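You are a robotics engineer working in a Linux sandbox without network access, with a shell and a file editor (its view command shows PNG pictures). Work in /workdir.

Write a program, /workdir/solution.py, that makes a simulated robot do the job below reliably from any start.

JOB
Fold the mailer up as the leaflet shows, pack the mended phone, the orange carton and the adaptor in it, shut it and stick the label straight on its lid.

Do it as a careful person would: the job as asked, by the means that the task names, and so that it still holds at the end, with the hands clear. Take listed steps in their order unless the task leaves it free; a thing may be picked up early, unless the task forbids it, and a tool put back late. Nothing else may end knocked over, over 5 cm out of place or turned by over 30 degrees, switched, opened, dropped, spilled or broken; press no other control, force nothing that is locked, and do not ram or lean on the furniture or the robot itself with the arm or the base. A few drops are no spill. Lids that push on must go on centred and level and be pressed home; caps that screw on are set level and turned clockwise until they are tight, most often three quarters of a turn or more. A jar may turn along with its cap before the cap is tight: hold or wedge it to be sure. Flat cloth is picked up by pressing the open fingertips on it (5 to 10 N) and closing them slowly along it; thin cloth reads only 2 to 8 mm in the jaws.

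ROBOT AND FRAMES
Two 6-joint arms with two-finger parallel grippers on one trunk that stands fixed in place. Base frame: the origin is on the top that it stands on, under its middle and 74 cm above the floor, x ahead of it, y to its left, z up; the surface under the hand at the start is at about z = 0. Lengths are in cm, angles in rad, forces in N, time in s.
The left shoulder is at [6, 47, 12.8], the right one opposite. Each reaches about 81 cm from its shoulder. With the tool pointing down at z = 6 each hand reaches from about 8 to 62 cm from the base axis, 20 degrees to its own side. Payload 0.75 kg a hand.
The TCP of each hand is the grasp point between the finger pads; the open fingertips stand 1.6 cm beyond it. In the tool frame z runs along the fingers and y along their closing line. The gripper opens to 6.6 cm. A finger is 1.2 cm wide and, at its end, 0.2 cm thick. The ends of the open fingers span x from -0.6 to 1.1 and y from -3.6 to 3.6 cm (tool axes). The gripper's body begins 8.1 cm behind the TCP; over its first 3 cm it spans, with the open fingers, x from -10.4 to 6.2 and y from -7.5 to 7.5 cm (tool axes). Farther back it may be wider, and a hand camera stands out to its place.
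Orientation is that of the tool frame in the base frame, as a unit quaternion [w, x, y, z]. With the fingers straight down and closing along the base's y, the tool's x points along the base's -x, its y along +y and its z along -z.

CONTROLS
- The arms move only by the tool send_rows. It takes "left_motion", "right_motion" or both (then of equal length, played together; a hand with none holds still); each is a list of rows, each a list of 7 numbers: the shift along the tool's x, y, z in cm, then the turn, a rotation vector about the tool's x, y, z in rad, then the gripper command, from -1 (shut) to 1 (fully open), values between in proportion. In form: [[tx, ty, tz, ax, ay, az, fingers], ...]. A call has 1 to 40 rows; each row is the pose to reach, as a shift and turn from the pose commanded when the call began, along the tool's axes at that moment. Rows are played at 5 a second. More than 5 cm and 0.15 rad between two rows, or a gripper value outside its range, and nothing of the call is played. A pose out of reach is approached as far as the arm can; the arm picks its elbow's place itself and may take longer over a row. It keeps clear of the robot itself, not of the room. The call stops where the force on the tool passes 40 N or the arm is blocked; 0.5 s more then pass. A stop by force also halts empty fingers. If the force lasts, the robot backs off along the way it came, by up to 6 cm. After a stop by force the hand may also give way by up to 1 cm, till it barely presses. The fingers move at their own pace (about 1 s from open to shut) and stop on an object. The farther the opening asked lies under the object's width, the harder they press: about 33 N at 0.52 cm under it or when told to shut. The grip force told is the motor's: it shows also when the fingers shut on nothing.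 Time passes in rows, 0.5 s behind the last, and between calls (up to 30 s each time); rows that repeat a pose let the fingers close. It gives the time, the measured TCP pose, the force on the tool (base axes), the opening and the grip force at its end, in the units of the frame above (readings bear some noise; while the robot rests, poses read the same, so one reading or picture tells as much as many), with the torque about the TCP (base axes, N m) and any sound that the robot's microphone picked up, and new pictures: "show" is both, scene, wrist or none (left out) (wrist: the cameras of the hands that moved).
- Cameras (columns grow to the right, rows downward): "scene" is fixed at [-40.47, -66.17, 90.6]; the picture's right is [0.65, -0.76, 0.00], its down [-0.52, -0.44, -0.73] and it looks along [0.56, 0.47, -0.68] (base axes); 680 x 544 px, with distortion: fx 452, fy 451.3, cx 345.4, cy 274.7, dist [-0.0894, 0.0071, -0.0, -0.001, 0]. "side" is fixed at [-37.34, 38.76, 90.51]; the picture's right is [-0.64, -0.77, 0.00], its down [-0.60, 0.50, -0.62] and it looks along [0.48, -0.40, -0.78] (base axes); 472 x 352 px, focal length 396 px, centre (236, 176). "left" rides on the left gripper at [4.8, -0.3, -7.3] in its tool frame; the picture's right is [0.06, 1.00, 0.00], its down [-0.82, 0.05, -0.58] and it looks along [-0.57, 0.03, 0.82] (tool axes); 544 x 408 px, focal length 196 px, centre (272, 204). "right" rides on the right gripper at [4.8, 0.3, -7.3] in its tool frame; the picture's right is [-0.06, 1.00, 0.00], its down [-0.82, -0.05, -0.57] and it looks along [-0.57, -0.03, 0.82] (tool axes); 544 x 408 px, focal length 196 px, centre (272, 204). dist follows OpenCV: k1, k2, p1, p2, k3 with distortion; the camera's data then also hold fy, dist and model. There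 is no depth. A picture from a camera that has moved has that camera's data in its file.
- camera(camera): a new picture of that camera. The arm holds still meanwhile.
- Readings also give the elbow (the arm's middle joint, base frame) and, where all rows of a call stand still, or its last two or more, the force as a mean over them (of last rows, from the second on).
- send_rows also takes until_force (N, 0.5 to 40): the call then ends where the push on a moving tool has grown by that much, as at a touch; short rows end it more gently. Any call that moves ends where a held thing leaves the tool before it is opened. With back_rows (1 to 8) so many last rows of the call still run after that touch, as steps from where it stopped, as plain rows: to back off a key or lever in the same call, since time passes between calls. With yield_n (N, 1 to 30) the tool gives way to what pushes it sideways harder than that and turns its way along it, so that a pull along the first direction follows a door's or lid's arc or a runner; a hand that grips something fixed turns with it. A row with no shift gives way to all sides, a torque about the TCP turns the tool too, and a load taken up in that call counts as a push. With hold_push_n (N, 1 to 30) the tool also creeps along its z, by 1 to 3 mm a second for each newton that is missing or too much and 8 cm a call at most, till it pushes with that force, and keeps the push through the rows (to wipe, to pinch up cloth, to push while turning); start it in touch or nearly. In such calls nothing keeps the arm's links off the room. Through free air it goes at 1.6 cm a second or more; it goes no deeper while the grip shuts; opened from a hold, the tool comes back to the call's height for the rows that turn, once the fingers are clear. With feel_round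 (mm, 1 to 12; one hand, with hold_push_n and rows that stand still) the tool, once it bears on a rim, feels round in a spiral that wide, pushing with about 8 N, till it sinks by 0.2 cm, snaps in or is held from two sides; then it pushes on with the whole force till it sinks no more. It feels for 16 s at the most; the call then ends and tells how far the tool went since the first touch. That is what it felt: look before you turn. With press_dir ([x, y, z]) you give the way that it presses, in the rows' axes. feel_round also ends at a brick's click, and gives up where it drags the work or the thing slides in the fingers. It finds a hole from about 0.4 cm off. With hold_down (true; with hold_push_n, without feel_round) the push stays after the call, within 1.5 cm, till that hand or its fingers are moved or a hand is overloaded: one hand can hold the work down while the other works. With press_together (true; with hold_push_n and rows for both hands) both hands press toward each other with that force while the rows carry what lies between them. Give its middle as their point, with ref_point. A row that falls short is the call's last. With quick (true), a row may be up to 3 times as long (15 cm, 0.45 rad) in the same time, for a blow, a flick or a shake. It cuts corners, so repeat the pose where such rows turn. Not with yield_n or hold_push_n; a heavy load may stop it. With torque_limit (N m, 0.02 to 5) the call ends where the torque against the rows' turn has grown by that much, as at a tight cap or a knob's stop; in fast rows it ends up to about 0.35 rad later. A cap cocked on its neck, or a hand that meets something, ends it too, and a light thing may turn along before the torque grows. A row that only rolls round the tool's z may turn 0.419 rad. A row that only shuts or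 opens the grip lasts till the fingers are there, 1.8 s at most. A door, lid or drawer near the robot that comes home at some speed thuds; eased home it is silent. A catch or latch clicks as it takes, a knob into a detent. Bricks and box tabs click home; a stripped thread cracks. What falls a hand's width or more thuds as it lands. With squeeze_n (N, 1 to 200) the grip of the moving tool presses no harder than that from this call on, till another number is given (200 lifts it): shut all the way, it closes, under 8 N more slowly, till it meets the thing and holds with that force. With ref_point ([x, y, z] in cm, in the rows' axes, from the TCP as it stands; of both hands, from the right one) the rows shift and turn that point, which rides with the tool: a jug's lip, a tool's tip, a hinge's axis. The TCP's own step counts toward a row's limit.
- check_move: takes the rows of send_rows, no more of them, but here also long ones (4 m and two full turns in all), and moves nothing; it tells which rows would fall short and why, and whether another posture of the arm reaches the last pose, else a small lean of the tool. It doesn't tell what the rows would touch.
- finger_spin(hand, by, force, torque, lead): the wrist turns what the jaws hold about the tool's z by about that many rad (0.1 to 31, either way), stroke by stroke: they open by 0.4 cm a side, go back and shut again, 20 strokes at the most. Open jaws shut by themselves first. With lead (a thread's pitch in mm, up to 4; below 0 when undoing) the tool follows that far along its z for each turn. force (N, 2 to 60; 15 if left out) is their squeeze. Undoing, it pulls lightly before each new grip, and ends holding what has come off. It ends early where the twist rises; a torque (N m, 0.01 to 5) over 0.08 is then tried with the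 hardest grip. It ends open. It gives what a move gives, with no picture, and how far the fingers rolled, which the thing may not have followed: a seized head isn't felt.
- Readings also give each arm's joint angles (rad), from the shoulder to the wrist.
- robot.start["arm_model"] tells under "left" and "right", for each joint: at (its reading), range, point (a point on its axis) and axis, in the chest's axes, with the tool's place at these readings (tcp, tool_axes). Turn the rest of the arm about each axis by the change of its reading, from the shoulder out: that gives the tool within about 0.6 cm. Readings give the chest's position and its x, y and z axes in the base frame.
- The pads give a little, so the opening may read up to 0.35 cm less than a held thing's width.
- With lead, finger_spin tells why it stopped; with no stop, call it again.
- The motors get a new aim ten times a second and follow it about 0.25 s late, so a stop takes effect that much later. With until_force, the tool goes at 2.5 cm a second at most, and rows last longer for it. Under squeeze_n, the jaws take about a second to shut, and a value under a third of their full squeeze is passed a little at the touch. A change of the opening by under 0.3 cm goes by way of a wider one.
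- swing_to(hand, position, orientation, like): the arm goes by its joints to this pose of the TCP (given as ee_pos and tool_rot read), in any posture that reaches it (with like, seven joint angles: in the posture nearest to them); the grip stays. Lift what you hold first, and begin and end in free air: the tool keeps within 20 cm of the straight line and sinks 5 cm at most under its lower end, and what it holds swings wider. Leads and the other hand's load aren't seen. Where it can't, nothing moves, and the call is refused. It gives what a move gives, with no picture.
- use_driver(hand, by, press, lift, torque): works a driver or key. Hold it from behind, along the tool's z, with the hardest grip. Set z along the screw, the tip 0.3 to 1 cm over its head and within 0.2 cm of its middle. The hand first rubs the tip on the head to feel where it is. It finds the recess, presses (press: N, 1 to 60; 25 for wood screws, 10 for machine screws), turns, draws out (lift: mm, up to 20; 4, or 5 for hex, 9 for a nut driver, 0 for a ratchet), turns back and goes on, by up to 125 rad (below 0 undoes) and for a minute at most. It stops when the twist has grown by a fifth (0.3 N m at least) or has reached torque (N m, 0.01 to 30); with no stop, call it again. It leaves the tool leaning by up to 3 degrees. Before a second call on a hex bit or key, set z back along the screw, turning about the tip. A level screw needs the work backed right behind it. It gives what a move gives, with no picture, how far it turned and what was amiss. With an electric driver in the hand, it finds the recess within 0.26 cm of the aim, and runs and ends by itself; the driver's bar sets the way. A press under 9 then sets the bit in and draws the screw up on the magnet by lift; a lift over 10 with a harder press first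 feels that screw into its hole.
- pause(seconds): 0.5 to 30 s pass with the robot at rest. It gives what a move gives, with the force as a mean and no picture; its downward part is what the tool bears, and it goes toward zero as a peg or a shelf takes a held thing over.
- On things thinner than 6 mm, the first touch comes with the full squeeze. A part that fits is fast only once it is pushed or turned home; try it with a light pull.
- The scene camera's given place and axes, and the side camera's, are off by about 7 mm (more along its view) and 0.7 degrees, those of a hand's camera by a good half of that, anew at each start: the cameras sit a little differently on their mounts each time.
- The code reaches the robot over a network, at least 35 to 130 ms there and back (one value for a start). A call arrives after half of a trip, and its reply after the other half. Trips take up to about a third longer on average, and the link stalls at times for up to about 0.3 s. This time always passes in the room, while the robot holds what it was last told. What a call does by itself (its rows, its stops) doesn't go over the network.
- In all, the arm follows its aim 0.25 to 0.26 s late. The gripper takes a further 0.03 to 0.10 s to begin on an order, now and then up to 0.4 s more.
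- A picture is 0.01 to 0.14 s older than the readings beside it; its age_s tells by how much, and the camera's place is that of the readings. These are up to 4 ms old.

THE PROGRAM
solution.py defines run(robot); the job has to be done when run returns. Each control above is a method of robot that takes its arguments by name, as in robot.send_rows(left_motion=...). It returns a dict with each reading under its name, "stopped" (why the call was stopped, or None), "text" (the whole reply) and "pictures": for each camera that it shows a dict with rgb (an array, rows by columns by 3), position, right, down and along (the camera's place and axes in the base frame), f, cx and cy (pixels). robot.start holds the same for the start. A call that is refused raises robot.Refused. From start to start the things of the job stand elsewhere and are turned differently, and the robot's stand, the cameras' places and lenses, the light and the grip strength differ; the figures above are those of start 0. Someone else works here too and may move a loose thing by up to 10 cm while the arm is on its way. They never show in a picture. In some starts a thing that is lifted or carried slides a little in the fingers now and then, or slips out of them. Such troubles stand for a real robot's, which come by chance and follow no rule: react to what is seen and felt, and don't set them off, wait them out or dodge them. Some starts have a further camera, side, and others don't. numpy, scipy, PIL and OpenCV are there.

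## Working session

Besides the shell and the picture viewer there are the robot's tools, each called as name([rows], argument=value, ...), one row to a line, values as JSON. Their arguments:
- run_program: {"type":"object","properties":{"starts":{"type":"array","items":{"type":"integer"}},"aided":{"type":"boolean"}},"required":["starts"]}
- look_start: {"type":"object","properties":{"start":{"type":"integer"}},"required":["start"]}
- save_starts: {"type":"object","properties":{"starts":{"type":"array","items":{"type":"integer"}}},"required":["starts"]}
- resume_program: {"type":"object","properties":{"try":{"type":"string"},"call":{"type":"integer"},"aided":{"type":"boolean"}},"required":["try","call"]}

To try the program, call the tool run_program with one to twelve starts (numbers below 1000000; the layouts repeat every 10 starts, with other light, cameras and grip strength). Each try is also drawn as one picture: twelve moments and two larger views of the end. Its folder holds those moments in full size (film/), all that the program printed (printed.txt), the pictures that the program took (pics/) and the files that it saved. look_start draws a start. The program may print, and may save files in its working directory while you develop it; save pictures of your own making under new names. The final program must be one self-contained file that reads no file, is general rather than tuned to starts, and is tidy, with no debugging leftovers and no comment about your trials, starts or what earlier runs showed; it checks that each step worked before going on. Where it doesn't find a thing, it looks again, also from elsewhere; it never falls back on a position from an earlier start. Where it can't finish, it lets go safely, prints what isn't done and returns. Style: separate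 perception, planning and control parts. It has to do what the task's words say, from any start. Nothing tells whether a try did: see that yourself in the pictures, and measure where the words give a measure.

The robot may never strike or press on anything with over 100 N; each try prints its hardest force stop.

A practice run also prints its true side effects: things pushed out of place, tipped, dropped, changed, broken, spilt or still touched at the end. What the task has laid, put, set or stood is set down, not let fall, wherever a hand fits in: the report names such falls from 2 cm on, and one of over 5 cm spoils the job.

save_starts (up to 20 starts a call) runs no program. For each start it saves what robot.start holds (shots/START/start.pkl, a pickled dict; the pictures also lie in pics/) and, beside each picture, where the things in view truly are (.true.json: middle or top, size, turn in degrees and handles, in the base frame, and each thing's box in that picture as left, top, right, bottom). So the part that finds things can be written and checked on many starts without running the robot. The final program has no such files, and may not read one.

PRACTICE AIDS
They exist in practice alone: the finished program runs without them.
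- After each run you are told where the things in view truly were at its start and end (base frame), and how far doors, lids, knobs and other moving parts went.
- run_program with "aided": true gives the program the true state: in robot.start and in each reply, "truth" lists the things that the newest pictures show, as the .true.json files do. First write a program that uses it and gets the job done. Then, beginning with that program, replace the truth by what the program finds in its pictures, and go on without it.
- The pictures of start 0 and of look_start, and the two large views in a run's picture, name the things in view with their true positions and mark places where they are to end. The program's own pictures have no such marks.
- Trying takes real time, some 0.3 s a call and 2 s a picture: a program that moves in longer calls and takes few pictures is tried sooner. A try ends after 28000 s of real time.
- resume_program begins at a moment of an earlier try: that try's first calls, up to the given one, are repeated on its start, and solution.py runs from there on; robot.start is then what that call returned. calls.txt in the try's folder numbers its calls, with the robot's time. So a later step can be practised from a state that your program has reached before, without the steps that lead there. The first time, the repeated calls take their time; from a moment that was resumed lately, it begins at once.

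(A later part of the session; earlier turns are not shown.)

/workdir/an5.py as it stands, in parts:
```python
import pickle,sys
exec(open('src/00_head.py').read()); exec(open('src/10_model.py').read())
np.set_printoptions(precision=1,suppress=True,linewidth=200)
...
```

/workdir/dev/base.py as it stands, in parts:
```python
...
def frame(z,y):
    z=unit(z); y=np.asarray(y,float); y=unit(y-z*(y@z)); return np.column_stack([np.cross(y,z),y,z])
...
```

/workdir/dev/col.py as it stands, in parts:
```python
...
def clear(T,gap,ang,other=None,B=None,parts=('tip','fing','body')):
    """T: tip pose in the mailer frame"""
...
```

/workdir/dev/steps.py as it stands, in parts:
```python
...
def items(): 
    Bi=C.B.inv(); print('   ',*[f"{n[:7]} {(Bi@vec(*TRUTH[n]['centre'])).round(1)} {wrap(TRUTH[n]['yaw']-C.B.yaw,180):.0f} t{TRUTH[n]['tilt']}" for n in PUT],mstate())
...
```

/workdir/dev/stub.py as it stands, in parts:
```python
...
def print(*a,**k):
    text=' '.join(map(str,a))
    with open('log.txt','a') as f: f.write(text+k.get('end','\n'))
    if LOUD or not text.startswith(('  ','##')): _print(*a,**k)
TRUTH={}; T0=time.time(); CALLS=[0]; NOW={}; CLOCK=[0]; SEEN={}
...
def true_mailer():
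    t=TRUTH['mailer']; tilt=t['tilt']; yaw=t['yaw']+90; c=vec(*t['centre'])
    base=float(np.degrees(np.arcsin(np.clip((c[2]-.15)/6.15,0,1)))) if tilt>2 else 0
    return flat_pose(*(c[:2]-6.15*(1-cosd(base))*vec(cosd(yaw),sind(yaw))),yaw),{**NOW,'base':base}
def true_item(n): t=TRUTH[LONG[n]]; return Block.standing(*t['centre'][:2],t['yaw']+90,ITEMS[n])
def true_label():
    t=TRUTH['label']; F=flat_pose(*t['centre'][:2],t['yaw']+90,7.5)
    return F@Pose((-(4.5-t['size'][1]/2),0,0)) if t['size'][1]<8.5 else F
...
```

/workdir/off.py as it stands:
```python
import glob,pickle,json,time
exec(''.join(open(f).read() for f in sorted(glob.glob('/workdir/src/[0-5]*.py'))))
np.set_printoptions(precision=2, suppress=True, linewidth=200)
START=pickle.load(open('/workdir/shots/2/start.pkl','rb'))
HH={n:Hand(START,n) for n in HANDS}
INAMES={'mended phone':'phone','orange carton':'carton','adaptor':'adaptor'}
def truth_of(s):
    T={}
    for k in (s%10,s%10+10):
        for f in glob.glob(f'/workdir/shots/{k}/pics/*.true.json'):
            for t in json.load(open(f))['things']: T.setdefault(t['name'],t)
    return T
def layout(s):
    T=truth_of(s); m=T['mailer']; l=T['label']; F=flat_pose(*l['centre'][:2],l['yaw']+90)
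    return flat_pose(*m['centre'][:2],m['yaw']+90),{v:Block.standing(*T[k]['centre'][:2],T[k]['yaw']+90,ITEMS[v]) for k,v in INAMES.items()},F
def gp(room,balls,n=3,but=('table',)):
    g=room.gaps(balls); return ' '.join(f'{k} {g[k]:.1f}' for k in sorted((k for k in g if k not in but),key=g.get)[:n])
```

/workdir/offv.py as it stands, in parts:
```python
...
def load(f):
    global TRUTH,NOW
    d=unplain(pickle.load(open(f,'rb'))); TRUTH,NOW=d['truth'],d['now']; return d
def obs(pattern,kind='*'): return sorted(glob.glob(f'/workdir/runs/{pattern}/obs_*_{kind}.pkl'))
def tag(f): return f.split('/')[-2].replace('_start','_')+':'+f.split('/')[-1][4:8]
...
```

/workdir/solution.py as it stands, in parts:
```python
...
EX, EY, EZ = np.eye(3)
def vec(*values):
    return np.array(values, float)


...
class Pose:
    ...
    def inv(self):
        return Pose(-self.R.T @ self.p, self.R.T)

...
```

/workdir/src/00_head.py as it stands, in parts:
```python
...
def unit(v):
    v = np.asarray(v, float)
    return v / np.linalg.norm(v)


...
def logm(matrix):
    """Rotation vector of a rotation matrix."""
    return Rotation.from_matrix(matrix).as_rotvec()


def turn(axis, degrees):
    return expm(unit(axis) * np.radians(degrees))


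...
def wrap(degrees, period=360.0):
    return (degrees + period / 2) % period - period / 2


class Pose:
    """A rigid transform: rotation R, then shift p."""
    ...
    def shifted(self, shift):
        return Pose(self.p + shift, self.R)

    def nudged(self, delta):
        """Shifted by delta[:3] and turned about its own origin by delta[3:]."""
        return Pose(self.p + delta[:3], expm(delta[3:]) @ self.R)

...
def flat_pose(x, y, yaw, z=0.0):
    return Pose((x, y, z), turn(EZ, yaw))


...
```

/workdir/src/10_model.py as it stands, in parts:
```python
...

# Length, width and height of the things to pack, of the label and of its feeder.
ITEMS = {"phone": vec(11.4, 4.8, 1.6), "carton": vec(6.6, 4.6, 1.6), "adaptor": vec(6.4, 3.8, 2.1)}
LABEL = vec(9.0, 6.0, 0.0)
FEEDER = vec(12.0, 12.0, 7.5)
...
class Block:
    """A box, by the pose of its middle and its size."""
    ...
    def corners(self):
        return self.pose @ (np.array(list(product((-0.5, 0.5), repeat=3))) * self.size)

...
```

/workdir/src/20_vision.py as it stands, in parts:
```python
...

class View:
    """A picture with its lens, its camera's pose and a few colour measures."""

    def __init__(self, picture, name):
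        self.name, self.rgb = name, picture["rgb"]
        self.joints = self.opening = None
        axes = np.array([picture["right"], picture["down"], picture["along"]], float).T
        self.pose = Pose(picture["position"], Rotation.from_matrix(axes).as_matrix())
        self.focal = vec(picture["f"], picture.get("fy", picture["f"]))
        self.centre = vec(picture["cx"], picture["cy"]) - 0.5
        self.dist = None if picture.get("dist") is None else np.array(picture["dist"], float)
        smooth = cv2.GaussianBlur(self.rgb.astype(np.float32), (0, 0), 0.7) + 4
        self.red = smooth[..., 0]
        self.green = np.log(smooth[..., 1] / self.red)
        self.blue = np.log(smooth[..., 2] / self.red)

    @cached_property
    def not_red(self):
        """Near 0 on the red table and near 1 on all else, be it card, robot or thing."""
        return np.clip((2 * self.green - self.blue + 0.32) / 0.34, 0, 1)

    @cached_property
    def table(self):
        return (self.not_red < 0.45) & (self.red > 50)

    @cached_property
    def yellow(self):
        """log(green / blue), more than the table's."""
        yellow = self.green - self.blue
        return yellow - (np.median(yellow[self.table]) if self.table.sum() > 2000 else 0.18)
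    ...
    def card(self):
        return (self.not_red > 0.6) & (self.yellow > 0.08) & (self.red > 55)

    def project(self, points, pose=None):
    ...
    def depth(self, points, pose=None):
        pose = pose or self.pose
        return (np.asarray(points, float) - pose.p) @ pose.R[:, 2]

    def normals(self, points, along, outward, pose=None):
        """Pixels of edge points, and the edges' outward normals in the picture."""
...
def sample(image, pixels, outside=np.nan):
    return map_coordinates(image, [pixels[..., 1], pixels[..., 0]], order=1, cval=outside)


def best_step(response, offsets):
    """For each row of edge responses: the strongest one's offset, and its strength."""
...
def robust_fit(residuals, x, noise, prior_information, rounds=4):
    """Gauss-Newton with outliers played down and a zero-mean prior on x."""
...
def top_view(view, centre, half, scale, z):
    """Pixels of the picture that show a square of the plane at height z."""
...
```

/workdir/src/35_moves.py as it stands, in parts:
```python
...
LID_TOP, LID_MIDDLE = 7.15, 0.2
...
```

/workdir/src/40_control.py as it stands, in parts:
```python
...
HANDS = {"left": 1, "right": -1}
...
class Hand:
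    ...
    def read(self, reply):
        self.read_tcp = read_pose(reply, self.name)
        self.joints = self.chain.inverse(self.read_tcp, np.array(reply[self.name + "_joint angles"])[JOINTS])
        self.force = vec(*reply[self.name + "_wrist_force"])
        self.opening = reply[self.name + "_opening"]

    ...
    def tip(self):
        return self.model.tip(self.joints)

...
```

View /workdir/pics/a.png

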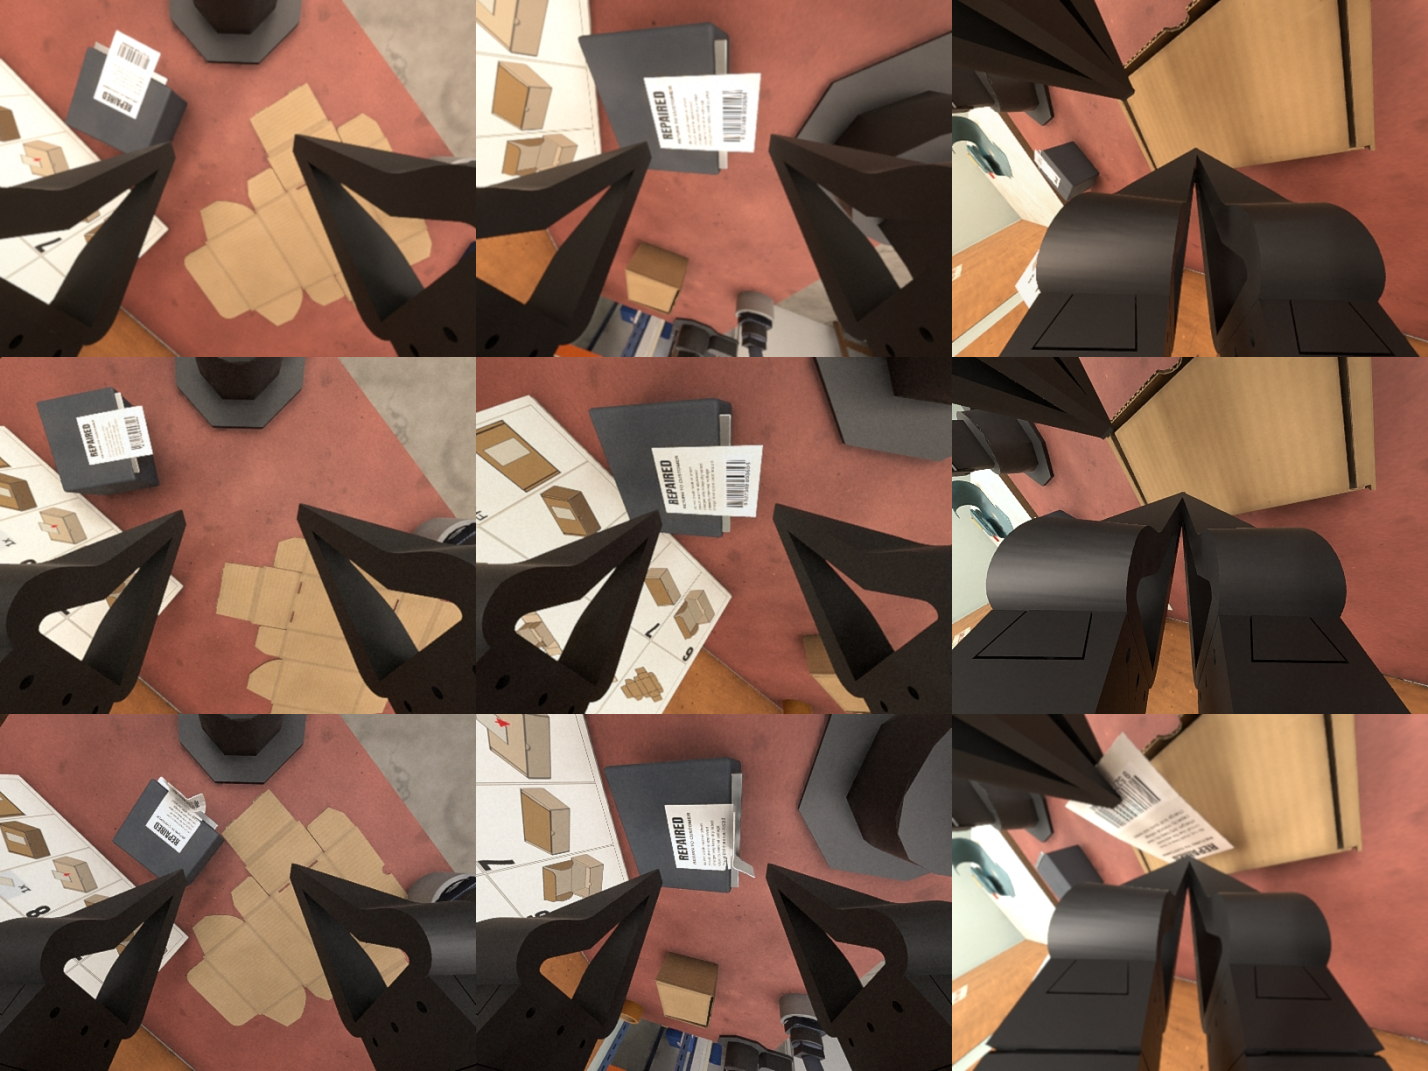

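```bash
cd /workdir && python3 - <<'E'
import re
p='src/20_vision.py'; s=open(p).read()
s=s.replace('''    @cached_property
    def yellow(self):
        """log(green / blue), more than the table's."""
        yellow = self.green - self.blue
        return yellow - (np.median(yellow[self.table]) if self.table.sum() > 2000 else 0.18)
''','''    def over_table(self, measure, usual):
        return measure - (np.median(measure[self.table]) if self.table.sum() > 2000 else usual)

    @cached_property
    def yellow(self):
        """log(green / blue), more than the table's."""
        return self.over_table(self.green - self.blue, 0.18)

    @cached_property
    def white(self):
        """Near 1 on what is bright and has no colour."""
        bright = self.over_table(self.blue + np.log(self.red), 4.5)
        return ramp(bright, 0.15, 0.5) * ramp(self.yellow, 0.1, -0.04) * ramp(self.yellow, -0.45, -0.3) * self.not_red
''')
s=s.replace('''class View:
''','''def ramp(values, zero, one):
    return np.clip((values - zero) / (one - zero), 0, 1)


class View:
''')
s=s.replace("return np.clip((2 * self.green - self.blue + 0.32) / 0.34, 0, 1)","return ramp(2 * self.green - self.blue, -0.32, 0.02)")
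open(p,'w').write(s)
p='src/10_model.py'; s=open(p).read()
s=s.replace('''# Length, width and height of the things to pack, of the label and of its feeder.
ITEMS = {"phone": vec(11.4, 4.8, 1.6), "carton": vec(6.6, 4.6, 1.6), "adaptor": vec(6.4, 3.8, 2.1)}''','''# Length, width and height of the things to pack (the adaptor without its pins), of the label and of its feeder.
ITEMS = {"phone": vec(11.4, 4.8, 1.6), "carton": vec(6.6, 4.6, 1.6), "adaptor": vec(4.6, 3.8, 2.1)}''')
open(p,'w').write(s)
E
cat > src/27_things.py <<'E'


# ---- the things to pack, and the label ----

def rectangle(back, front, half_width):
    return np.array([(back, -half_width, 0), (front, -half_width, 0), (front, half_width, 0), (back, half_width, 0)], float)


def rim_of(corners, sides=(0, 1, 2, 3), count=14):
    """Points on a rectangle's sides, short of its corners, and the sides' outsides."""
    ends = [(corners[k], corners[(k + 1) % 4]) for k in sides]
    points = [a + (b - a) * share for a, b in ends for share in np.linspace(0.13, 0.87, count)]
    return np.array(points), np.repeat([np.cross(unit(b - a), EZ) for a, b in ends], count, axis=0)


def match_pattern(views, images, centre, half, inside, around, yaws, allowed=None):
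    """Where, in the level square round `centre`, the images are high on one rectangle and low in a larger one round it.

    Gives its pose, and the contrast summed over the views.
    """
    scale, size = 3, int(np.linalg.norm(around, axis=1).max()) + 1
    half += size
    evidence = np.float32(sum(sample(image, top_view(view, centre, half, scale, centre[2]), 0) for view, image in zip(views, images)))
    ticks = np.arange(len(evidence) - 2 * size * scale) / scale - half + size
    mask = allowed and np.uint8(allowed(centre[0] + ticks[None, :], centre[1] + ticks[:, None]))
    best = None
    for yaw in yaws:
        inner, outer = (np.float32(cv2.fillPoly(np.zeros((2 * size * scale + 1,) * 2, np.uint8), [
            ((flat_pose(size, size, yaw) @ corners)[:, :2] * scale * 16).round().astype(np.int32)], 1, shift=4)) for corners in (inside, around))
        ring = outer * (1 - inner)
        scores = cv2.matchTemplate(evidence, inner / inner.sum() - ring / ring.sum(), cv2.TM_CCORR)
        _, score, _, place = cv2.minMaxLoc(scores, mask)
        if best is None or score > best[1]:
            best = flat_pose(*centre[:2] + ticks[list(place)], yaw, centre[2]), score
    return best


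def fit_outline(views, images, frame, rim, height, spreads, reaches=(1.2, 0.7, 0.4, 0.25)):
    """Moves a frame until the outline of a block in it lies where the images fall from high to low.

    The rim is that of the block's top. Also gives, summed over the views, the share of the outline that was found.
    """
    points, outward = rim
    x, steps = np.zeros(6), np.linspace(-1.2, 1.2, 49)
    for reach in reaches:
        matches = []
        for view, image in zip(views, images):
            camera = (frame @ Pose().nudged(x)).inv() @ view.pose
            edge = points - height * np.outer(((camera.p - points) * outward).sum(1) > 0, EZ)
            pixels, normal = view.normals(edge, np.cross(EZ, outward), outward, camera)
            width = max(reach * view.focal[0] / max(view.depth(edge, camera).mean(), 4), 2.5)
            inner, outer = (sample(image, pixels[:, None] + normal[:, None] * (width * steps[:, None] + k)) for k in (-1.2, 1.2))
            step, strength = best_step(np.nan_to_num(inner - outer), steps)
            good = (strength > 0.3) & (view.depth(edge, camera) > 2)
            matches.append((view, edge[good], (pixels + normal * width * step[:, None])[good], normal[good] / width))

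        def residuals(d):
            return np.concatenate([((view.project(frame @ Pose().nudged(d) @ edge) - found) * across).sum(1)
                                   for view, edge, found, across in matches])

        x, _, r = robust_fit(residuals, x, 0.2, np.diag(vec(*spreads) ** -2.0))
    return frame @ Pose().nudged(x), (np.abs(r) < 0.5).sum() / len(points)


def colour_of(name, view):
    """Near 1 where a picture has this thing's colour. In a glare the orange carton is as pale as card."""
    if name == "phone":
        return ramp(view.yellow, -0.25, -0.38) * view.not_red * (view.red > 20)
    if name == "carton":
        return np.maximum(ramp(view.yellow, 0.28, 0.42), 0.6 * view.card * (view.red > 252)) * view.not_red
    return view.white


def among_the_things(x, y):
    return (x > -3) & (x < 54) & (y > -30) & (y < 58) & ((x < 47.5) | (y < 27))


def locate_item(name, views, near=None, radius=12):
    """A thing that lies flat, anywhere on the table or close to the block `near`; None if it is not seen."""
    size = ITEMS[name]
    top, colours = rectangle(-size[0] / 2, size[0] / 2, size[1] / 2), [colour_of(name, view) for view in views]
    centre, half = (near.pose.p + size[2] / 2 * EZ, radius) if near else (vec(25, 14, size[2]), 44)
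    guess, contrast = match_pattern(views, colours, centre, half, top, top + 1.5 * np.sign(top), range(0, 180, 6), among_the_things)
    images = [np.maximum(colour, view.not_red * ~view.card) for view, colour in zip(views, colours)]
    pose, found = max((fit_outline(views, images, guess @ flat_pose(0, 0, yaw), rim_of(top), size[2], (2, 2, 0.01, 1e-3, 1e-3, 0.3))
                       for yaw in ((0, 30, -30, 90) if name == "adaptor" else (0,))), key=lambda fit: fit[1])
    DEBUG.append((contrast, found))
    if contrast > 0.25 and found > 0.55:
        return Block(pose.shifted(-size[2] / 2 * EZ), size)
    return None


def locate_label(views, near=None):
    """The label's pose on its feeder, with x away from the end that overhangs; None if it is not seen.

    The overhanging end may be bent, so only the rest counts.
    """
    images, rest = [view.white for view in views], rectangle(-1.2, LABEL[0] / 2, LABEL[1] / 2)
    centre, half, yaws = (near.p, 4, near.yaw + np.arange(-20, 21, 4)) if near else (vec(25, -38, FEEDER[2]), 22, range(-90, 91, 5))
    guess, contrast = match_pattern(views, images, centre, half, rest, rectangle(-1.2, LABEL[0] / 2 + 2, LABEL[1] / 2 + 2), yaws)
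    pose, found = fit_outline(views, images, guess, rim_of(rest, (0, 1, 2)), 0, (2, 2, 0.01, 1e-3, 1e-3, 0.3))
    DEBUG.append((contrast, found))
    return pose if contrast > 0.4 and found > 0.55 else None


def locate_held_label(views, tip):
    """How far the label stands out of the fingers, and its shift and turn between them; None if it is not there."""
    images, flat = [view.white for view in views], tip @ Pose(R=np.column_stack([EZ, EX, EY]))
    fits = [(*fit_outline(views, images, flat @ Pose(R=turn(EY, droop)), rim_of(rectangle(0.5, free, LABEL[1] / 2), (0, 1, 2)), 0,
                          (1.5, 1.5, 0.2, 0.08, 0.2, 0.2)), free) for free in (5.5, 7.5) for droop in (-15, 0, 15)]
    pose, found, free = max(fits, key=lambda fit: fit[1])
    held = flat.inv() @ pose
    DEBUG.append((found, held.p, np.degrees(logm(held.R))))
    return (free + held.p[0], Pose((held.p[1], 0, 0), turn(EY, held.yaw))) if found > 0.7 else None


def locate_stuck_label(views, lid):
    """The label's pose in the frame `lid`, which is where it should lie; None if it does not lie flat there."""
    images, whole = [view.white for view in views], rectangle(-LABEL[0] / 2, LABEL[0] / 2, LABEL[1] / 2)
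    guess, _ = match_pattern(views, images, lid.p, 5, whole, whole + 1.5 * np.sign(whole), lid.yaw + np.arange(-40, 41, 5))
    pose, found = fit_outline(views, images, guess, rim_of(whole), 0, (2, 2, 0.3, 0.02, 0.02, 0.3))
    DEBUG.append((found,))
    return lid.inv() @ pose if found > 0.7 else None


DEBUG = []
E
cat > dev/e_items.py <<'E'
exec(open('/workdir/offv.py').read())
import sys
cams=sys.argv[1].split(',')
for r in sys.argv[2:]:
  for f in obs(r,'item*')+obs(r,'label'):
    d=load(f); k=d['kind']; V=[v for v in d['views'] if v.name in cams]; t=time.time(); DEBUG.clear()
    if k=='label': T=true_label(); R=locate_label(V,*d['args'])
    else:
        T=true_item(k[4:]).pose; R=locate_item(k[4:],V,*d['args']); R=R and R.pose
    e=R and T.inv()@R
    print(tag(f),k[-6:],len(V),'MISS' if R is None else f'{e.p[:2]} {wrap(e.yaw,180):.1f}',np.array(DEBUG[0]),f'{time.time()-t:.1f}s')
E
OMP_NUM_THREADS=1 python3 dev/e_items.py scene,left,right '098_start10*'
```

```text
098_101:0038 daptor 2 [-1.14 -0.02] -0.3 [1.62 1.93] 0.1s
098_101:0038 carton 2 [-0.34 -0.17] 1.5 [0.81 1.71] 0.1s
098_101:0038 mphone 2 [-0.77  0.05] -0.4 [0.39 1.  ] 0.1s
098_101:0040 carton 1 [-0.29 -0.06] 0.0 [0.55 0.89] 0.0s
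098_101:0050 daptor 1 [-1.18 -0.04] 0.3 [0.85 0.95] 0.0s
098_103:0038 daptor 2 [-0.64 -0.06] -0.4 [1.62 1.91] 0.1s
098_103:0038 carton 2 [ 0.43 -0.19] 1.0 [1.22 1.82] 0.1s
098_103:0038 mphone 2 [ 0.42 -0.1 ] -0.9 [0.33 0.98] 0.1s
098_103:0040 daptor 1 [-0.6  -0.04] -0.9 [0.83 0.95] 0.0s
098_103:0398 mphone 1 MISS [0.19 0.75] 0.0s
098_103:0417 carton 1 [ 0.41 -0.09] 0.3 [0.57 0.8 ] 0.0s
098_103:0436 daptor 1 [-0.55 -0.14] -0.1 [0.85 0.95] 0.0s
098_106:0038 daptor 2 [-0.37  0.14] 1.2 [1.5  1.95] 0.1s
098_106:0038 carton 2 [ 0.55 -0.48] 0.5 [1.15 1.95] 0.1s
098_106:0038 mphone 2 MISS [0.48 0.39] 0.1s
098_106:0040 mphone 1 MISS [0.21 1.  ] 0.0s
098_106:0050 daptor 1 [-0.44  0.25] -1.1 [0.86 0.93] 0.0s
098_106:0408 mphone 1 MISS [0.24 1.  ] 0.0s
098_106:0427 carton 1 [ 0.62 -0.31] 0.2 [0.66 0.98] 0.0s
098_106:0446 daptor 1 [-0.42  0.14] -0.8 [0.89 0.96] 0.0s
098_107:0038 daptor 2 [-0.94  0.03] -0.7 [1.61 1.7 ] 0.1s
098_107:0038 carton 2 [0.05 0.15] -0.3 [1.14 1.57] 0.1s
098_107:0038 mphone 2 [0.17 0.31] -0.5 [0.41 0.98] 0.1s
098_107:0040 mphone 1 MISS [0.18 0.61] 0.0s
098_107:0050 daptor 1 [-0.96  0.03] -0.8 [0.85 0.95] 0.0s
098_107:0441 mphone 1 MISS [0.24 0.73] 0.0s
098_107:0460 carton 1 [0.05 0.08] 0.3 [0.64 0.84] 0.0s
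098_107:0479 daptor 1 [-0.81 -0.11] -0.8 [0.85 0.95] 0.0s
098_108:0038 daptor 2 [-1.21 -0.01] -0.8 [1.53 1.95] 0.1s
098_108:0038 carton 2 [-0.19 -0.05] 1.5 [0.92 1.82] 0.1s
098_108:0038 mphone 2 MISS [0.56 0.39] 0.1s
098_108:0040 daptor 1 [-1.25  0.06] -0.2 [0.83 0.98] 0.0s
098_101:0034 label 2 [-1.43 -1.26] -89.0 [1.22 0.88] 0.0s
098_103:0034 label 2 [0.33 0.1 ] -0.8 [1.77 1.55] 0.0s
098_103:0470 label 1 [ 0.21 -0.18] -0.8 [0.9  0.67] 0.0s
098_103:0493 label 1 [ 0.22 -0.18] -0.3 [0.91 0.67] 0.0s
098_106:0034 label 2 [0.14 0.23] -0.6 [1.83 1.67] 0.0s
098_106:0480 label 1 [0.2  0.26] -0.1 [0.91 0.83] 0.0s
098_106:0503 label 1 [0.16 0.19] -0.6 [0.92 0.86] 0.0s
098_107:0034 label 2 [-0.63 -0.02] -0.6 [1.66 1.33] 0.0s
098_107:0513 label 1 [-0.77  0.05] -1.2 [0.86 1.  ] 0.0s
098_108:0034 label 2 [0.25 0.15] -0.1 [1.78 1.62] 0.0s
```

```bash
cd /workdir && cat > /tmp/v4.py <<'E'
exec(open('/workdir/offv.py').read())
rows=[]
for f in ['098_start103/obs_0398_itemphone','098_start106/obs_0038_itemphone','098_start107/obs_0040_itemphone','098_start108/obs_0038_itemphone']:
    d=load('runs/'+f+'.pkl'); B=true_item('phone'); row=[]
    for v in [d['views'][0],d['views'][-1]]:
        px=top_view(v,B.pose.p,9,10,1.6)
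        row.append(np.dstack([sample(v.rgb[...,c].astype(float),px,0) for c in (2,1,0)]))
        row.append(np.dstack([sample(np.clip(-v.yellow*400,0,255),px,0)]*3)); row.append(np.dstack([sample(255*colour_of('phone',v),px,0)]*3))
    rows.append(np.hstack(row))
cv2.imwrite('pics/a.png',np.vstack(rows))
E
python3 /tmp/v4.py
```

```text
[ WARN:0@0.382] global loadsave.cpp:1063 imwrite_ Unsupported depth image for selected encoder is fallbacked to CV_8U.
```

View /workdir/pics/a.png

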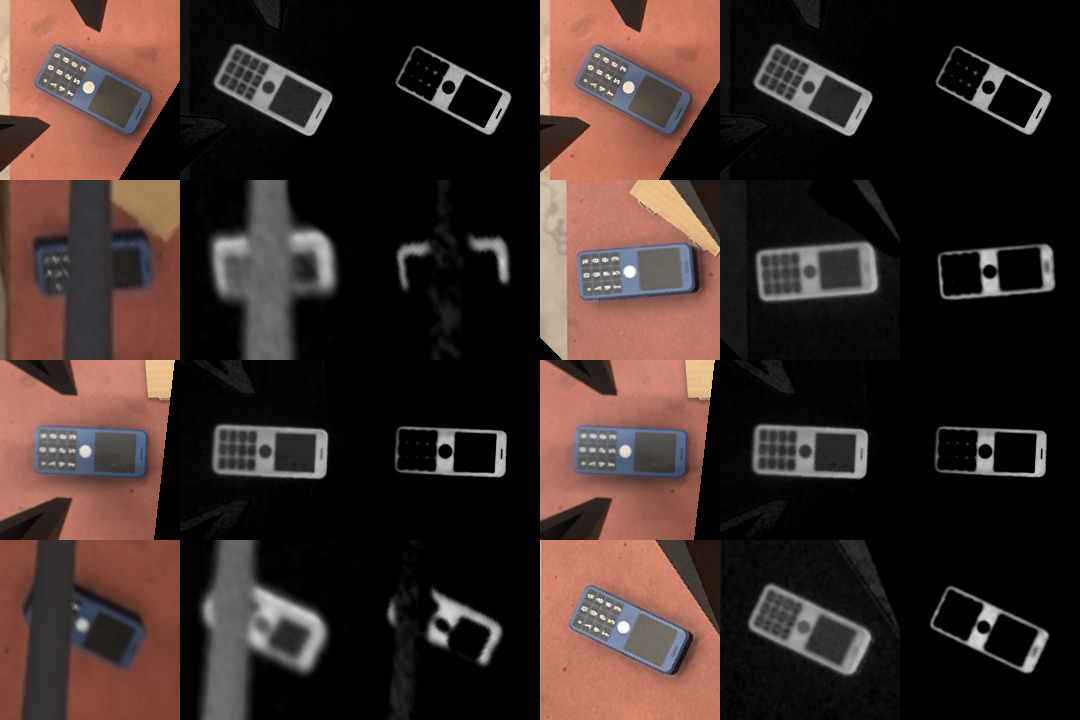

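```bash
cd /workdir && python3 - <<'E'
p='src/27_things.py'; s=open(p).read()
s=s.replace('''        return ramp(view.yellow, -0.25, -0.38) * view.not_red * (view.red > 20)
''','''        blue = np.float32(ramp(view.yellow, -0.28, -0.4) * view.not_red * (view.red > 20))
        return ramp(view.yellow, 0, -0.1) * view.not_red * cv2.dilate(blue, np.ones((41, 41) if view.name in HANDS else (9, 9)))
''')
s=s.replace('''    """Near 1 where a picture has this thing's colour. In a glare the orange carton is as pale as card."""''','''    """Near 1 where a picture has this thing's colour.

    The phone is grey inside a blue frame. In a glare the orange carton is as pale as card.
    """''')
s=s.replace('''    images, rest = [view.white for view in views], rectangle(-1.2, LABEL[0] / 2, LABEL[1] / 2)
''','''    images, rest = [view.white for view in views], rectangle(-1.2, LABEL[0] / 2, LABEL[1] / 2)
    on_dark = [view.white - 0.5 * (1 - view.white) * view.not_red * ~view.card for view in views]
''')
s=s.replace("match_pattern(views, images, centre, half, rest, rectangle(-1.2, LABEL[0] / 2 + 2, LABEL[1] / 2 + 2), yaws)","match_pattern(views, on_dark, centre, half, rest, rectangle(-1.2, 9, FEEDER[1] / 2 - 0.5), yaws)")
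s=s.replace("range(-90, 91, 5))","range(-80, 81, 5))")
open(p,'w').write(s)
E
OMP_NUM_THREADS=1 python3 dev/e_items.py scene,left,right '098_start10*' | grep -v -e dapt -e cart
cat > /tmp/t5.py <<'E'
exec(open('/workdir/offv.py').read())
for s in range(20):
    st=pickle.load(open(f'shots/{s}/start.pkl','rb')); V=[View(p,n) for n,p in st['pictures'].items()]; M,B,L=layout(s); out=f'{s} {len(V)}'
    for n in ITEMS:
        DEBUG.clear(); R=locate_item(n,[v for v in V if v.name=='left']); out+=f' | {n[0]} '+('MISS' if R is None else f'{np.linalg.norm((R.pose.p-B[n].pose.p)[:2]):.1f} {wrap(R.pose.yaw-B[n].pose.yaw,180):.0f}')+f' {np.array(DEBUG[0])}'
    DEBUG.clear(); R=locate_label([v for v in V if v.name=='scene']); out+=f' | L '+('MISS' if R is None else f'{np.linalg.norm((R.p-L.p)[:2]):.1f} {wrap(R.yaw-L.yaw):.0f}')+f' {np.array(DEBUG[0])}'
    print(out)
E
python3 /tmp/t5.py
```

```text
098_101:0038 mphone 2 [-0.77  0.05] -0.4 [0.75 1.  ] 0.1s
098_103:0038 mphone 2 [ 0.42 -0.1 ] -0.9 [0.66 0.98] 0.1s
098_103:0398 mphone 1 [ 0.12 -0.17] -0.4 [0.45 0.75] 0.0s
098_106:0038 mphone 2 [0.51 0.08] -2.4 [0.67 0.68] 0.1s
098_106:0040 mphone 1 [0.45 0.11] -0.7 [0.5 1. ] 0.0s
098_106:0408 mphone 1 [-0.37 -0.3 ] 0.0 [0.51 1.  ] 0.0s
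098_107:0038 mphone 2 [0.17 0.31] -0.5 [0.87 0.98] 0.1s
098_107:0040 mphone 1 [-0.12  0.15] -1.5 [0.43 0.61] 0.0s
098_107:0441 mphone 1 [0.04 0.11] 0.2 [0.49 0.73] 0.0s
098_108:0038 mphone 2 [-0.08 -0.03] -0.1 [0.9 1. ] 0.1s
098_101:0034 label 2 [-1.43 -1.26] -89.0 [1.67 0.88] 0.0s
098_103:0034 label 2 [0.33 0.1 ] -0.8 [2.54 1.55] 0.0s
098_103:0470 label 1 [ 0.21 -0.18] -0.8 [1.31 0.67] 0.0s
098_103:0493 label 1 [ 0.22 -0.17] -0.4 [1.24 0.67] 0.0s
098_106:0034 label 2 [0.14 0.23] -0.6 [2.7  1.67] 0.0s
098_106:0480 label 1 [0.2  0.26] -0.1 [1.35 0.88] 0.0s
098_106:0503 label 1 [-1.01  0.19] -0.5 [1.29 0.71] 0.0s
098_107:0034 label 2 [-0.63 -0.02] -0.6 [2.5  1.36] 0.0s
098_107:0513 label 1 [-0.77  0.05] -1.2 [1.23 1.  ] 0.0s
098_108:0034 label 2 [0.25 0.14] -0.2 [2.69 1.55] 0.0s
0 4 | p MISS [0. 0.] | c MISS [0. 0.] | a MISS [0.02 0.  ] | L 2.3 0 [1.4  0.83]
1 4 | p MISS [0. 0.] | c MISS [0.13 0.27] | a 0.9 -2 [0.85 0.89] | L 1.6 -0 [1.37 0.67]
2 4 | p MISS [0.24 0.5 ] | c MISS [0.07 0.25] | a 2.2 1 [0.85 0.95] | L 0.2 0 [1.32 0.79]
3 4 | p MISS [0.01 0.14] | c 1.5 -1 [0.68 0.75] | a MISS [0.22 0.43] | L 2.6 0 [1.25 0.67]
4 4 | p MISS [0.01 0.04] | c MISS [0.16 0.11] | a MISS [0.11 0.21] | L 2.0 0 [1.38 1.  ]
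5 4 | p MISS [0.24 0.25] | c MISS [0.35 0.34] | a 1.8 1 [0.75 0.93] | L 2.4 1 [1.25 1.  ]
6 4 | p MISS [0.25 0.16] | c 1.7 1 [0.62 0.88] | a MISS [0.62 0.3 ] | L 0.6 -0 [1.37 0.67]
7 4 | p MISS [0. 0.] | c MISS [0.18 0.11] | a MISS [0.41 0.18] | L 2.2 88 [1.08 0.69]
8 4 | p MISS [0. 0.] | c MISS [0.04 0.29] | a 1.8 0 [0.85 0.62] | L 1.0 -0 [1.08 0.71]
9 4 | p MISS [0.08 0.25] | c 1.5 1 [0.65 0.98] | a MISS [0.19 0.45] | L 2.7 -0 [1.31 0.88]
10 4 | p MISS [0.23 0.16] | c 1.4 -3 [0.44 0.61] | a MISS [0.35 0.45] | L 1.6 1 [1.25 0.86]
11 4 | p MISS [0.13 0.16] | c MISS [0.2  0.32] | a 1.9 -1 [0.88 0.93] | L 21.9 66 [0.89 0.67]
12 4 | p MISS [0.01 0.02] | c MISS [0.   0.25] | a MISS [0.44 0.25] | L 3.3 19 [0.91 0.67]
13 4 | p MISS [0.23 0.16] | c MISS [0.46 0.39] | a MISS [0.42 0.39] | L 1.0 0 [1.32 0.81]
14 4 | p MISS [0.35 0.25] | c MISS [0.26 0.18] | a 2.4 0 [0.89 0.86] | L 2.6 1 [1.4  0.95]
15 4 | p MISS [0.19 0.2 ] | c 2.3 3 [0.6  0.98] | a 1.4 2 [0.85 0.91] | L 3.5 2 [1.3  0.67]
16 4 | p MISS [0.18 0.23] | c MISS [0.37 0.39] | a MISS [0.24 0.36] | L 1.6 0 [1.23 0.67]
17 4 | p MISS [0.   0.11] | c 34.0 27 [0.36 0.68] | a 55.7 -10 [0.45 0.55] | L 1.6 1 [1.19 0.93]
18 4 | p MISS [0. 0.] | c MISS [0.12 0.11] | a 1.0 3 [0.84 0.7 ] | L 2.2 -1 [1.33 1.  ]
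19 4 | p MISS [0.25 0.18] | c MISS [0.04 0.16] | a MISS [0.4  0.38] | L 0.7 -0 [1.31 1.  ]
```

```bash
cd /workdir && cat > /tmp/v4.py <<'E'
exec(open('/workdir/offv.py').read())
rows=[]
for f in ['098_start101/obs_0034_label','098_start106/obs_0503_label','098_start103/obs_0470_label']:
    d=load('runs/'+f+'.pkl'); B=true_label(); row=[]; print(TRUTH['label'])
    for v in [d['views'][0],d['views'][-1]]:
        px=top_view(v,B.p,12,10,7.5)
        row.append(np.dstack([sample(v.rgb[...,c].astype(float),px,0) for c in (2,1,0)]))
        row.append(np.dstack([sample(255*v.white,px,0)]*3))
    rows.append(np.hstack(row))
cv2.imwrite('pics/a.png',np.uint8(np.vstack(rows)))
E
python3 /tmp/v4.py
```

```text
{'name': 'label', 'centre': [26.1, -48.7, 7.5], 'size': [6.0, 9.0, 0.0], 'yaw': -98.0, 'tilt': 0, 'foot_top_z': [7.4, 7.6]}
{'name': 'label', 'centre': [28.8, -48.9, 7.5], 'size': [6.0, 9.0, 0.0], 'yaw': -122.0, 'tilt': 0, 'foot_top_z': [7.5, 7.6]}
{'name': 'label', 'centre': [26.4, -45.7, 7.5], 'size': [6.0, 9.0, 0.0], 'yaw': -69.0, 'tilt': 0, 'foot_top_z': [7.4, 7.6]}
```

View /workdir/pics/a.png

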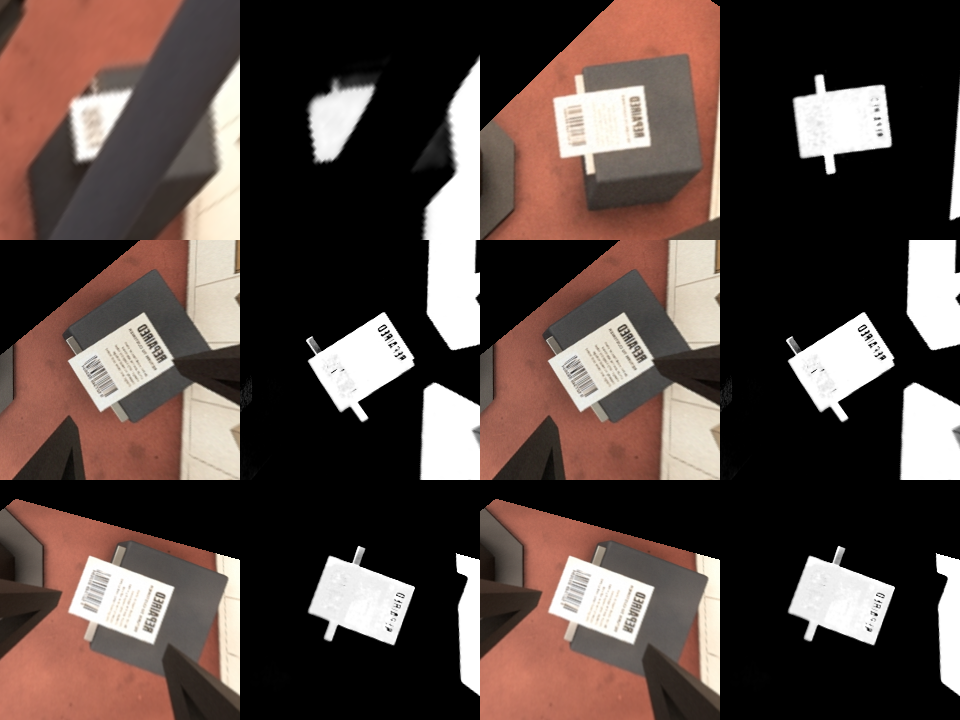

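```bash
cd /workdir && python3 - <<'E'
p='src/20_vision.py'; s=open(p).read()
s=s.replace('''        """Near 1 on what is bright and has no colour."""
        bright = self.over_table(self.blue + np.log(self.red), 4.5)
        return ramp(bright, 0.15, 0.5) * ramp(self.yellow, 0.1, -0.04) * ramp(self.yellow, -0.45, -0.3) * self.not_red
''','''        """Near 1 on what is bright and has no colour, and on the print on it."""
        bright = self.over_table(self.blue + np.log(self.red), 4.5)
        white = ramp(bright, 0.15, 0.5) * ramp(self.yellow, 0.1, -0.04) * ramp(self.yellow, -0.45, -0.3) * self.not_red
        return cv2.morphologyEx(np.float32(white), cv2.MORPH_CLOSE, np.ones((9, 9) if self.name in HANDS else (3, 3)))
''')
open(p,'w').write(s)
p='src/27_things.py'; s=open(p).read()
s=s.replace("ramp(view.yellow, 0, -0.1) * view.not_red * cv2.dilate(blue, np.ones((41, 41)","ramp(view.yellow, 0.02, -0.06) * view.not_red * cv2.dilate(blue, np.ones((55, 55)")
s=s.replace("return pose if contrast > 0.4 and found > 0.55 else None","return pose if contrast > 0.9 and found > 0.75 else None")
s=s.replace("if contrast > 0.25 and found > 0.55:","if contrast > 0.42 and found > 0.55:")
open(p,'w').write(s)
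E
OMP_NUM_THREADS=1 python3 dev/e_items.py left,right '098_start10*' | grep -v -e dapt -e cart
cat > /tmp/t6.py <<'E'
exec(open('/workdir/offv.py').read())
rows=[]
for f in obs('*','held'):
    d=load(f); tip=d['args'][0]; c=tip.inv()@vec(*TRUTH['label']['centre'])
    prev=[g for g in obs(f.split('/')[-2],'track') if g<f][-1]; V=load(prev)['views']
    for cams in (['left'],['left','scene'],['left','scene','side']):
        DEBUG.clear(); R=locate_held_label([v for v in V if v.name in cams],tip)
        print(tag(f),len(cams),c,R and (round(R[0],1),R[1].p[0].round(2),np.degrees(logm(R[1].R))[1].round(1)),DEBUG[0])
for f in ['098_start103/obs_0537','098_start106/obs_0546','098_start107/obs_0556']:
    g=obs(f.split('/')[0],'track')[-1]; d=load(g); P,A=true_mailer(); lid=P@Pose((LID_MIDDLE,0,LID_TOP)); DEBUG.clear()
    R=locate_stuck_label(d['views'],lid); print(tag(g),R and (R.p,R.yaw),DEBUG,lid.inv()@vec(*TRUTH['label']['centre']),wrap(TRUTH['label']['yaw']-P.yaw,180))
E
python3 /tmp/t6.py
```

```text
098_101:0038 mphone 1 MISS [0.37 0.61] 0.1s
098_103:0038 mphone 1 [ 0.43 -0.22] -0.2 [0.42 0.73] 0.1s
098_103:0398 mphone 1 [ 0.12 -0.17] -0.4 [0.49 0.75] 0.0s
098_106:0038 mphone 1 MISS [0.51 0.5 ] 0.1s
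098_106:0040 mphone 1 [0.45 0.11] -0.7 [0.54 1.  ] 0.0s
098_106:0408 mphone 1 [-0.37 -0.3 ] 0.0 [0.54 1.  ] 0.0s
098_107:0038 mphone 1 MISS [0.44 0.48] 0.0s
098_107:0040 mphone 1 [-0.12  0.15] -1.5 [0.47 0.61] 0.0s
098_107:0441 mphone 1 [0.04 0.11] 0.2 [0.52 0.73] 0.0s
098_108:0038 mphone 1 [-0.08 -0.04] 0.7 [0.57 0.75] 0.1s
098_101:0034 label 1 MISS [1.39 0.67] 0.0s
098_103:0034 label 1 MISS [1.32 0.67] 0.0s
098_103:0470 label 1 MISS [1.35 0.67] 0.0s
098_103:0493 label 1 MISS [1.28 0.67] 0.0s
098_106:0034 label 1 MISS [1.43 0.71] 0.0s
098_106:0480 label 1 [0.2  0.26] -0.1 [1.4  0.86] 0.0s
098_106:0503 label 1 [0.16 0.19] -0.7 [1.3  0.86] 0.0s
098_107:0034 label 1 [-0.67  0.02] -0.5 [1.28 0.76] 0.0s
098_107:0513 label 1 [-0.78  0.06] -1.4 [1.34 1.  ] 0.0s
098_108:0034 label 1 [0.23 0.15] 0.0 [1.38 1.  ] 0.0s
098_103:0480 1 [48.15  5.75  4.6 ] None (np.float64(0.0), array([0., 0., 0.]), array([  0., -15.,   0.]))
098_103:0480 2 [48.15  5.75  4.6 ] None (np.float64(0.0), array([0., 0., 0.]), array([  0., -15.,   0.]))
098_103:0480 3 [48.15  5.75  4.6 ] None (np.float64(0.0), array([0., 0., 0.]), array([  0., -15.,   0.]))
098_103:0504 1 [0.32 0.27 2.5 ] (np.float64(7.2), np.float64(0.33), np.float64(-0.2)) (np.float64(0.9047619047619048), array([ 1.74,  0.33, -0.11]), array([-0.1 , -6.89, -0.16]))
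098_103:0504 2 [0.32 0.27 2.5 ] (np.float64(7.7), np.float64(0.31), np.float64(2.3)) (np.float64(1.4285714285714286), array([ 0.21,  0.31, -0.29]), array([-1.06, -8.84,  2.16]))
098_103:0504 3 [0.32 0.27 2.5 ] (np.float64(7.7), np.float64(0.31), np.float64(2.3)) (np.float64(1.4285714285714286), array([ 0.21,  0.31, -0.29]), array([-1.06, -8.84,  2.16]))
098_106:0490 1 [51.62  3.53  7.17] None (np.float64(0.0), array([0., 0., 0.]), array([  0., -15.,  -0.]))
098_106:0490 2 [51.62  3.53  7.17] None (np.float64(0.0), array([0., 0., 0.]), array([  0., -15.,  -0.]))
098_106:0490 3 [51.62  3.53  7.17] None (np.float64(0.0), array([0., 0., 0.]), array([  0., -15.,  -0.]))
098_106:0513 1 [-0.02  0.41  1.46] (np.float64(6.8), np.float64(0.07), np.float64(0.0)) (np.float64(0.8571428571428571), array([1.35, 0.07, 0.21]), array([-2.19, -6.99, -0.1 ]))
098_106:0513 2 [-0.02  0.41  1.46] (np.float64(5.9), np.float64(0.01), np.float64(-0.5)) (np.float64(1.2857142857142858), array([0.42, 0.01, 0.06]), array([-1.57, -6.23, -0.55]))
098_106:0513 3 [-0.02  0.41  1.46] (np.float64(6.8), np.float64(-0.01), np.float64(0.3)) (np.float64(1.8333333333333333), array([-0.71, -0.01, -0.08]), array([-1.73, -6.94,  0.19]))
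098_107:0523 1 [0.08 0.14 2.81] (np.float64(7.6), np.float64(0.22), np.float64(0.3)) (np.float64(0.8809523809523809), array([ 0.07,  0.22, -0.07]), array([-2.09, -7.08,  0.2 ]))
098_107:0523 2 [0.08 0.14 2.81] (np.float64(7.3), np.float64(0.12), np.float64(-0.2)) (np.float64(0.9285714285714286), array([-0.23,  0.12, -0.18]), array([-1.18, -6.31, -0.22]))
098_107:0523 3 [0.08 0.14 2.81] (np.float64(7.3), np.float64(0.12), np.float64(-0.2)) (np.float64(0.9285714285714286), array([-0.23,  0.12, -0.18]), array([-1.18, -6.31, -0.22]))
101_103:0480 1 [47.28  4.92  5.92] None (np.float64(0.0), array([0., 0., 0.]), array([  0., -15.,  -0.]))
101_103:0480 2 [47.28  4.92  5.92] None (np.float64(0.0), array([0., 0., 0.]), array([  0., -15.,  -0.]))
101_103:0480 3 [47.28  4.92  5.92] None (np.float64(0.0), array([0., 0., 0.]), array([  0., -15.,  -0.]))
101_103:0503 1 [47.59  4.61  5.53] None (np.float64(0.0), array([0., 0., 0.]), array([  0., -15.,   0.]))
101_103:0503 2 [47.59  4.61  5.53] None (np.float64(0.0), array([0., 0., 0.]), array([  0., -15.,   0.]))
101_103:0503 3 [47.59  4.61  5.53] None (np.float64(0.0), array([0., 0., 0.]), array([  0., -15.,   0.]))
098_103:0537 (array([0.34, 0.07, 0.21]), np.float64(0.41104885978648936)) [(np.float64(2.5535714285714284),)] [0.1  0.09 0.05] -90.0
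098_106:0546 (array([0.42, 0.33, 0.01]), np.float64(-0.43859792860367897)) [(np.float64(2.732142857142857),)] [0.   0.2  0.05] -90.0
098_107:0556 (array([-0.28,  0.14,  0.07]), np.float64(-0.02929049105014629)) [(np.float64(2.7142857142857144),)] [0.   0.1  0.05] -90.0
```

```bash
cd /workdir && cat > /tmp/t7.py <<'E'
exec(open('/workdir/offv.py').read())
_f=fit_outline
def fit_outline(views,images,frame,*a):
    r=_f(views,images,frame,*a); print('guess',(T.inv()@frame).p,round(wrap(frame.yaw-T.yaw,180)),'->',(T.inv()@r[0]).p,r[1]); return r
d=load('runs/098_start103/obs_0470_label.pkl'); T=true_label(); locate_label(d['views'],*d['args'])
d=load('runs/098_start103/obs_0034_label.pkl'); T=true_label(); locate_label(d['views'][-1:],*d['args'])
for s in (101,106,107):
    d=load(f'runs/098_start{s}/obs_0038_itemphone.pkl'); T=true_item('phone').pose; locate_item('phone',d['views'][-1:],*d['args'])
E
python3 /tmp/t7.py
```

```text
guess [0. 0. 0.] 0 -> [ 0.2  -0.18  0.  ] 0.6666666666666666
guess [-0.05  0.06  0.  ] -1 -> [0.33 0.09 0.  ] 0.6666666666666666
guess [-0.1  -0.17  0.8 ] 0 -> [-0.1  -0.04  0.8 ] 0.6071428571428571
guess [0.96 0.13 0.8 ] -2 -> [0.52 0.19 0.8 ] 0.5
guess [0.5  0.01 0.8 ] -3 -> [0.15 0.25 0.8 ] 0.48214285714285715
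```

```bash
cd /workdir && cat > /tmp/t8.py <<'E'
exec(open('/workdir/offv.py').read())
def show(v,image,pose,rim,h):
    pts,out=rim; cam=pose.inv()@v.pose; e=pts-h*np.outer(((cam.p-pts)*out).sum(1)>0,EZ); px=v.project(pose@e); c=px.mean(0).astype(int); R=int(np.abs(px-c).max()*1.4); k=150/R
    r=[]
    for im in (v.rgb[...,::-1],np.dstack([np.uint8(image*255)]*3)):
        im=cv2.resize(np.pad(im,((200,200),(200,200),(0,0)))[200+c[1]-R:200+c[1]+R,200+c[0]-R:200+c[0]+R],(300,300),interpolation=cv2.INTER_LINEAR)
        for p in (px-c+R+.5)*k-.5: cv2.circle(im,tuple(p.round().astype(int).tolist()),1,(0,255,0),-1)
        r.append(im)
    OUT.append(np.vstack(r))
OUT=[]
_f=fit_outline
def fit_outline(views,images,frame,rim,h,*a):
    r=_f(views,images,frame,rim,h,*a); show(views[0],images[0],r[0],rim,h); return r
d=load('runs/098_start103/obs_0470_label.pkl'); T=true_label(); locate_label(d['views'],*d['args'])
for s in (101,106,107):
    d=load(f'runs/098_start{s}/obs_0038_itemphone.pkl'); T=true_item('phone').pose; locate_item('phone',d['views'][-1:],*d['args'])
cv2.imwrite('pics/a.png',np.hstack(OUT))
E
python3 /tmp/t8.py
```

```text
(no output)
```

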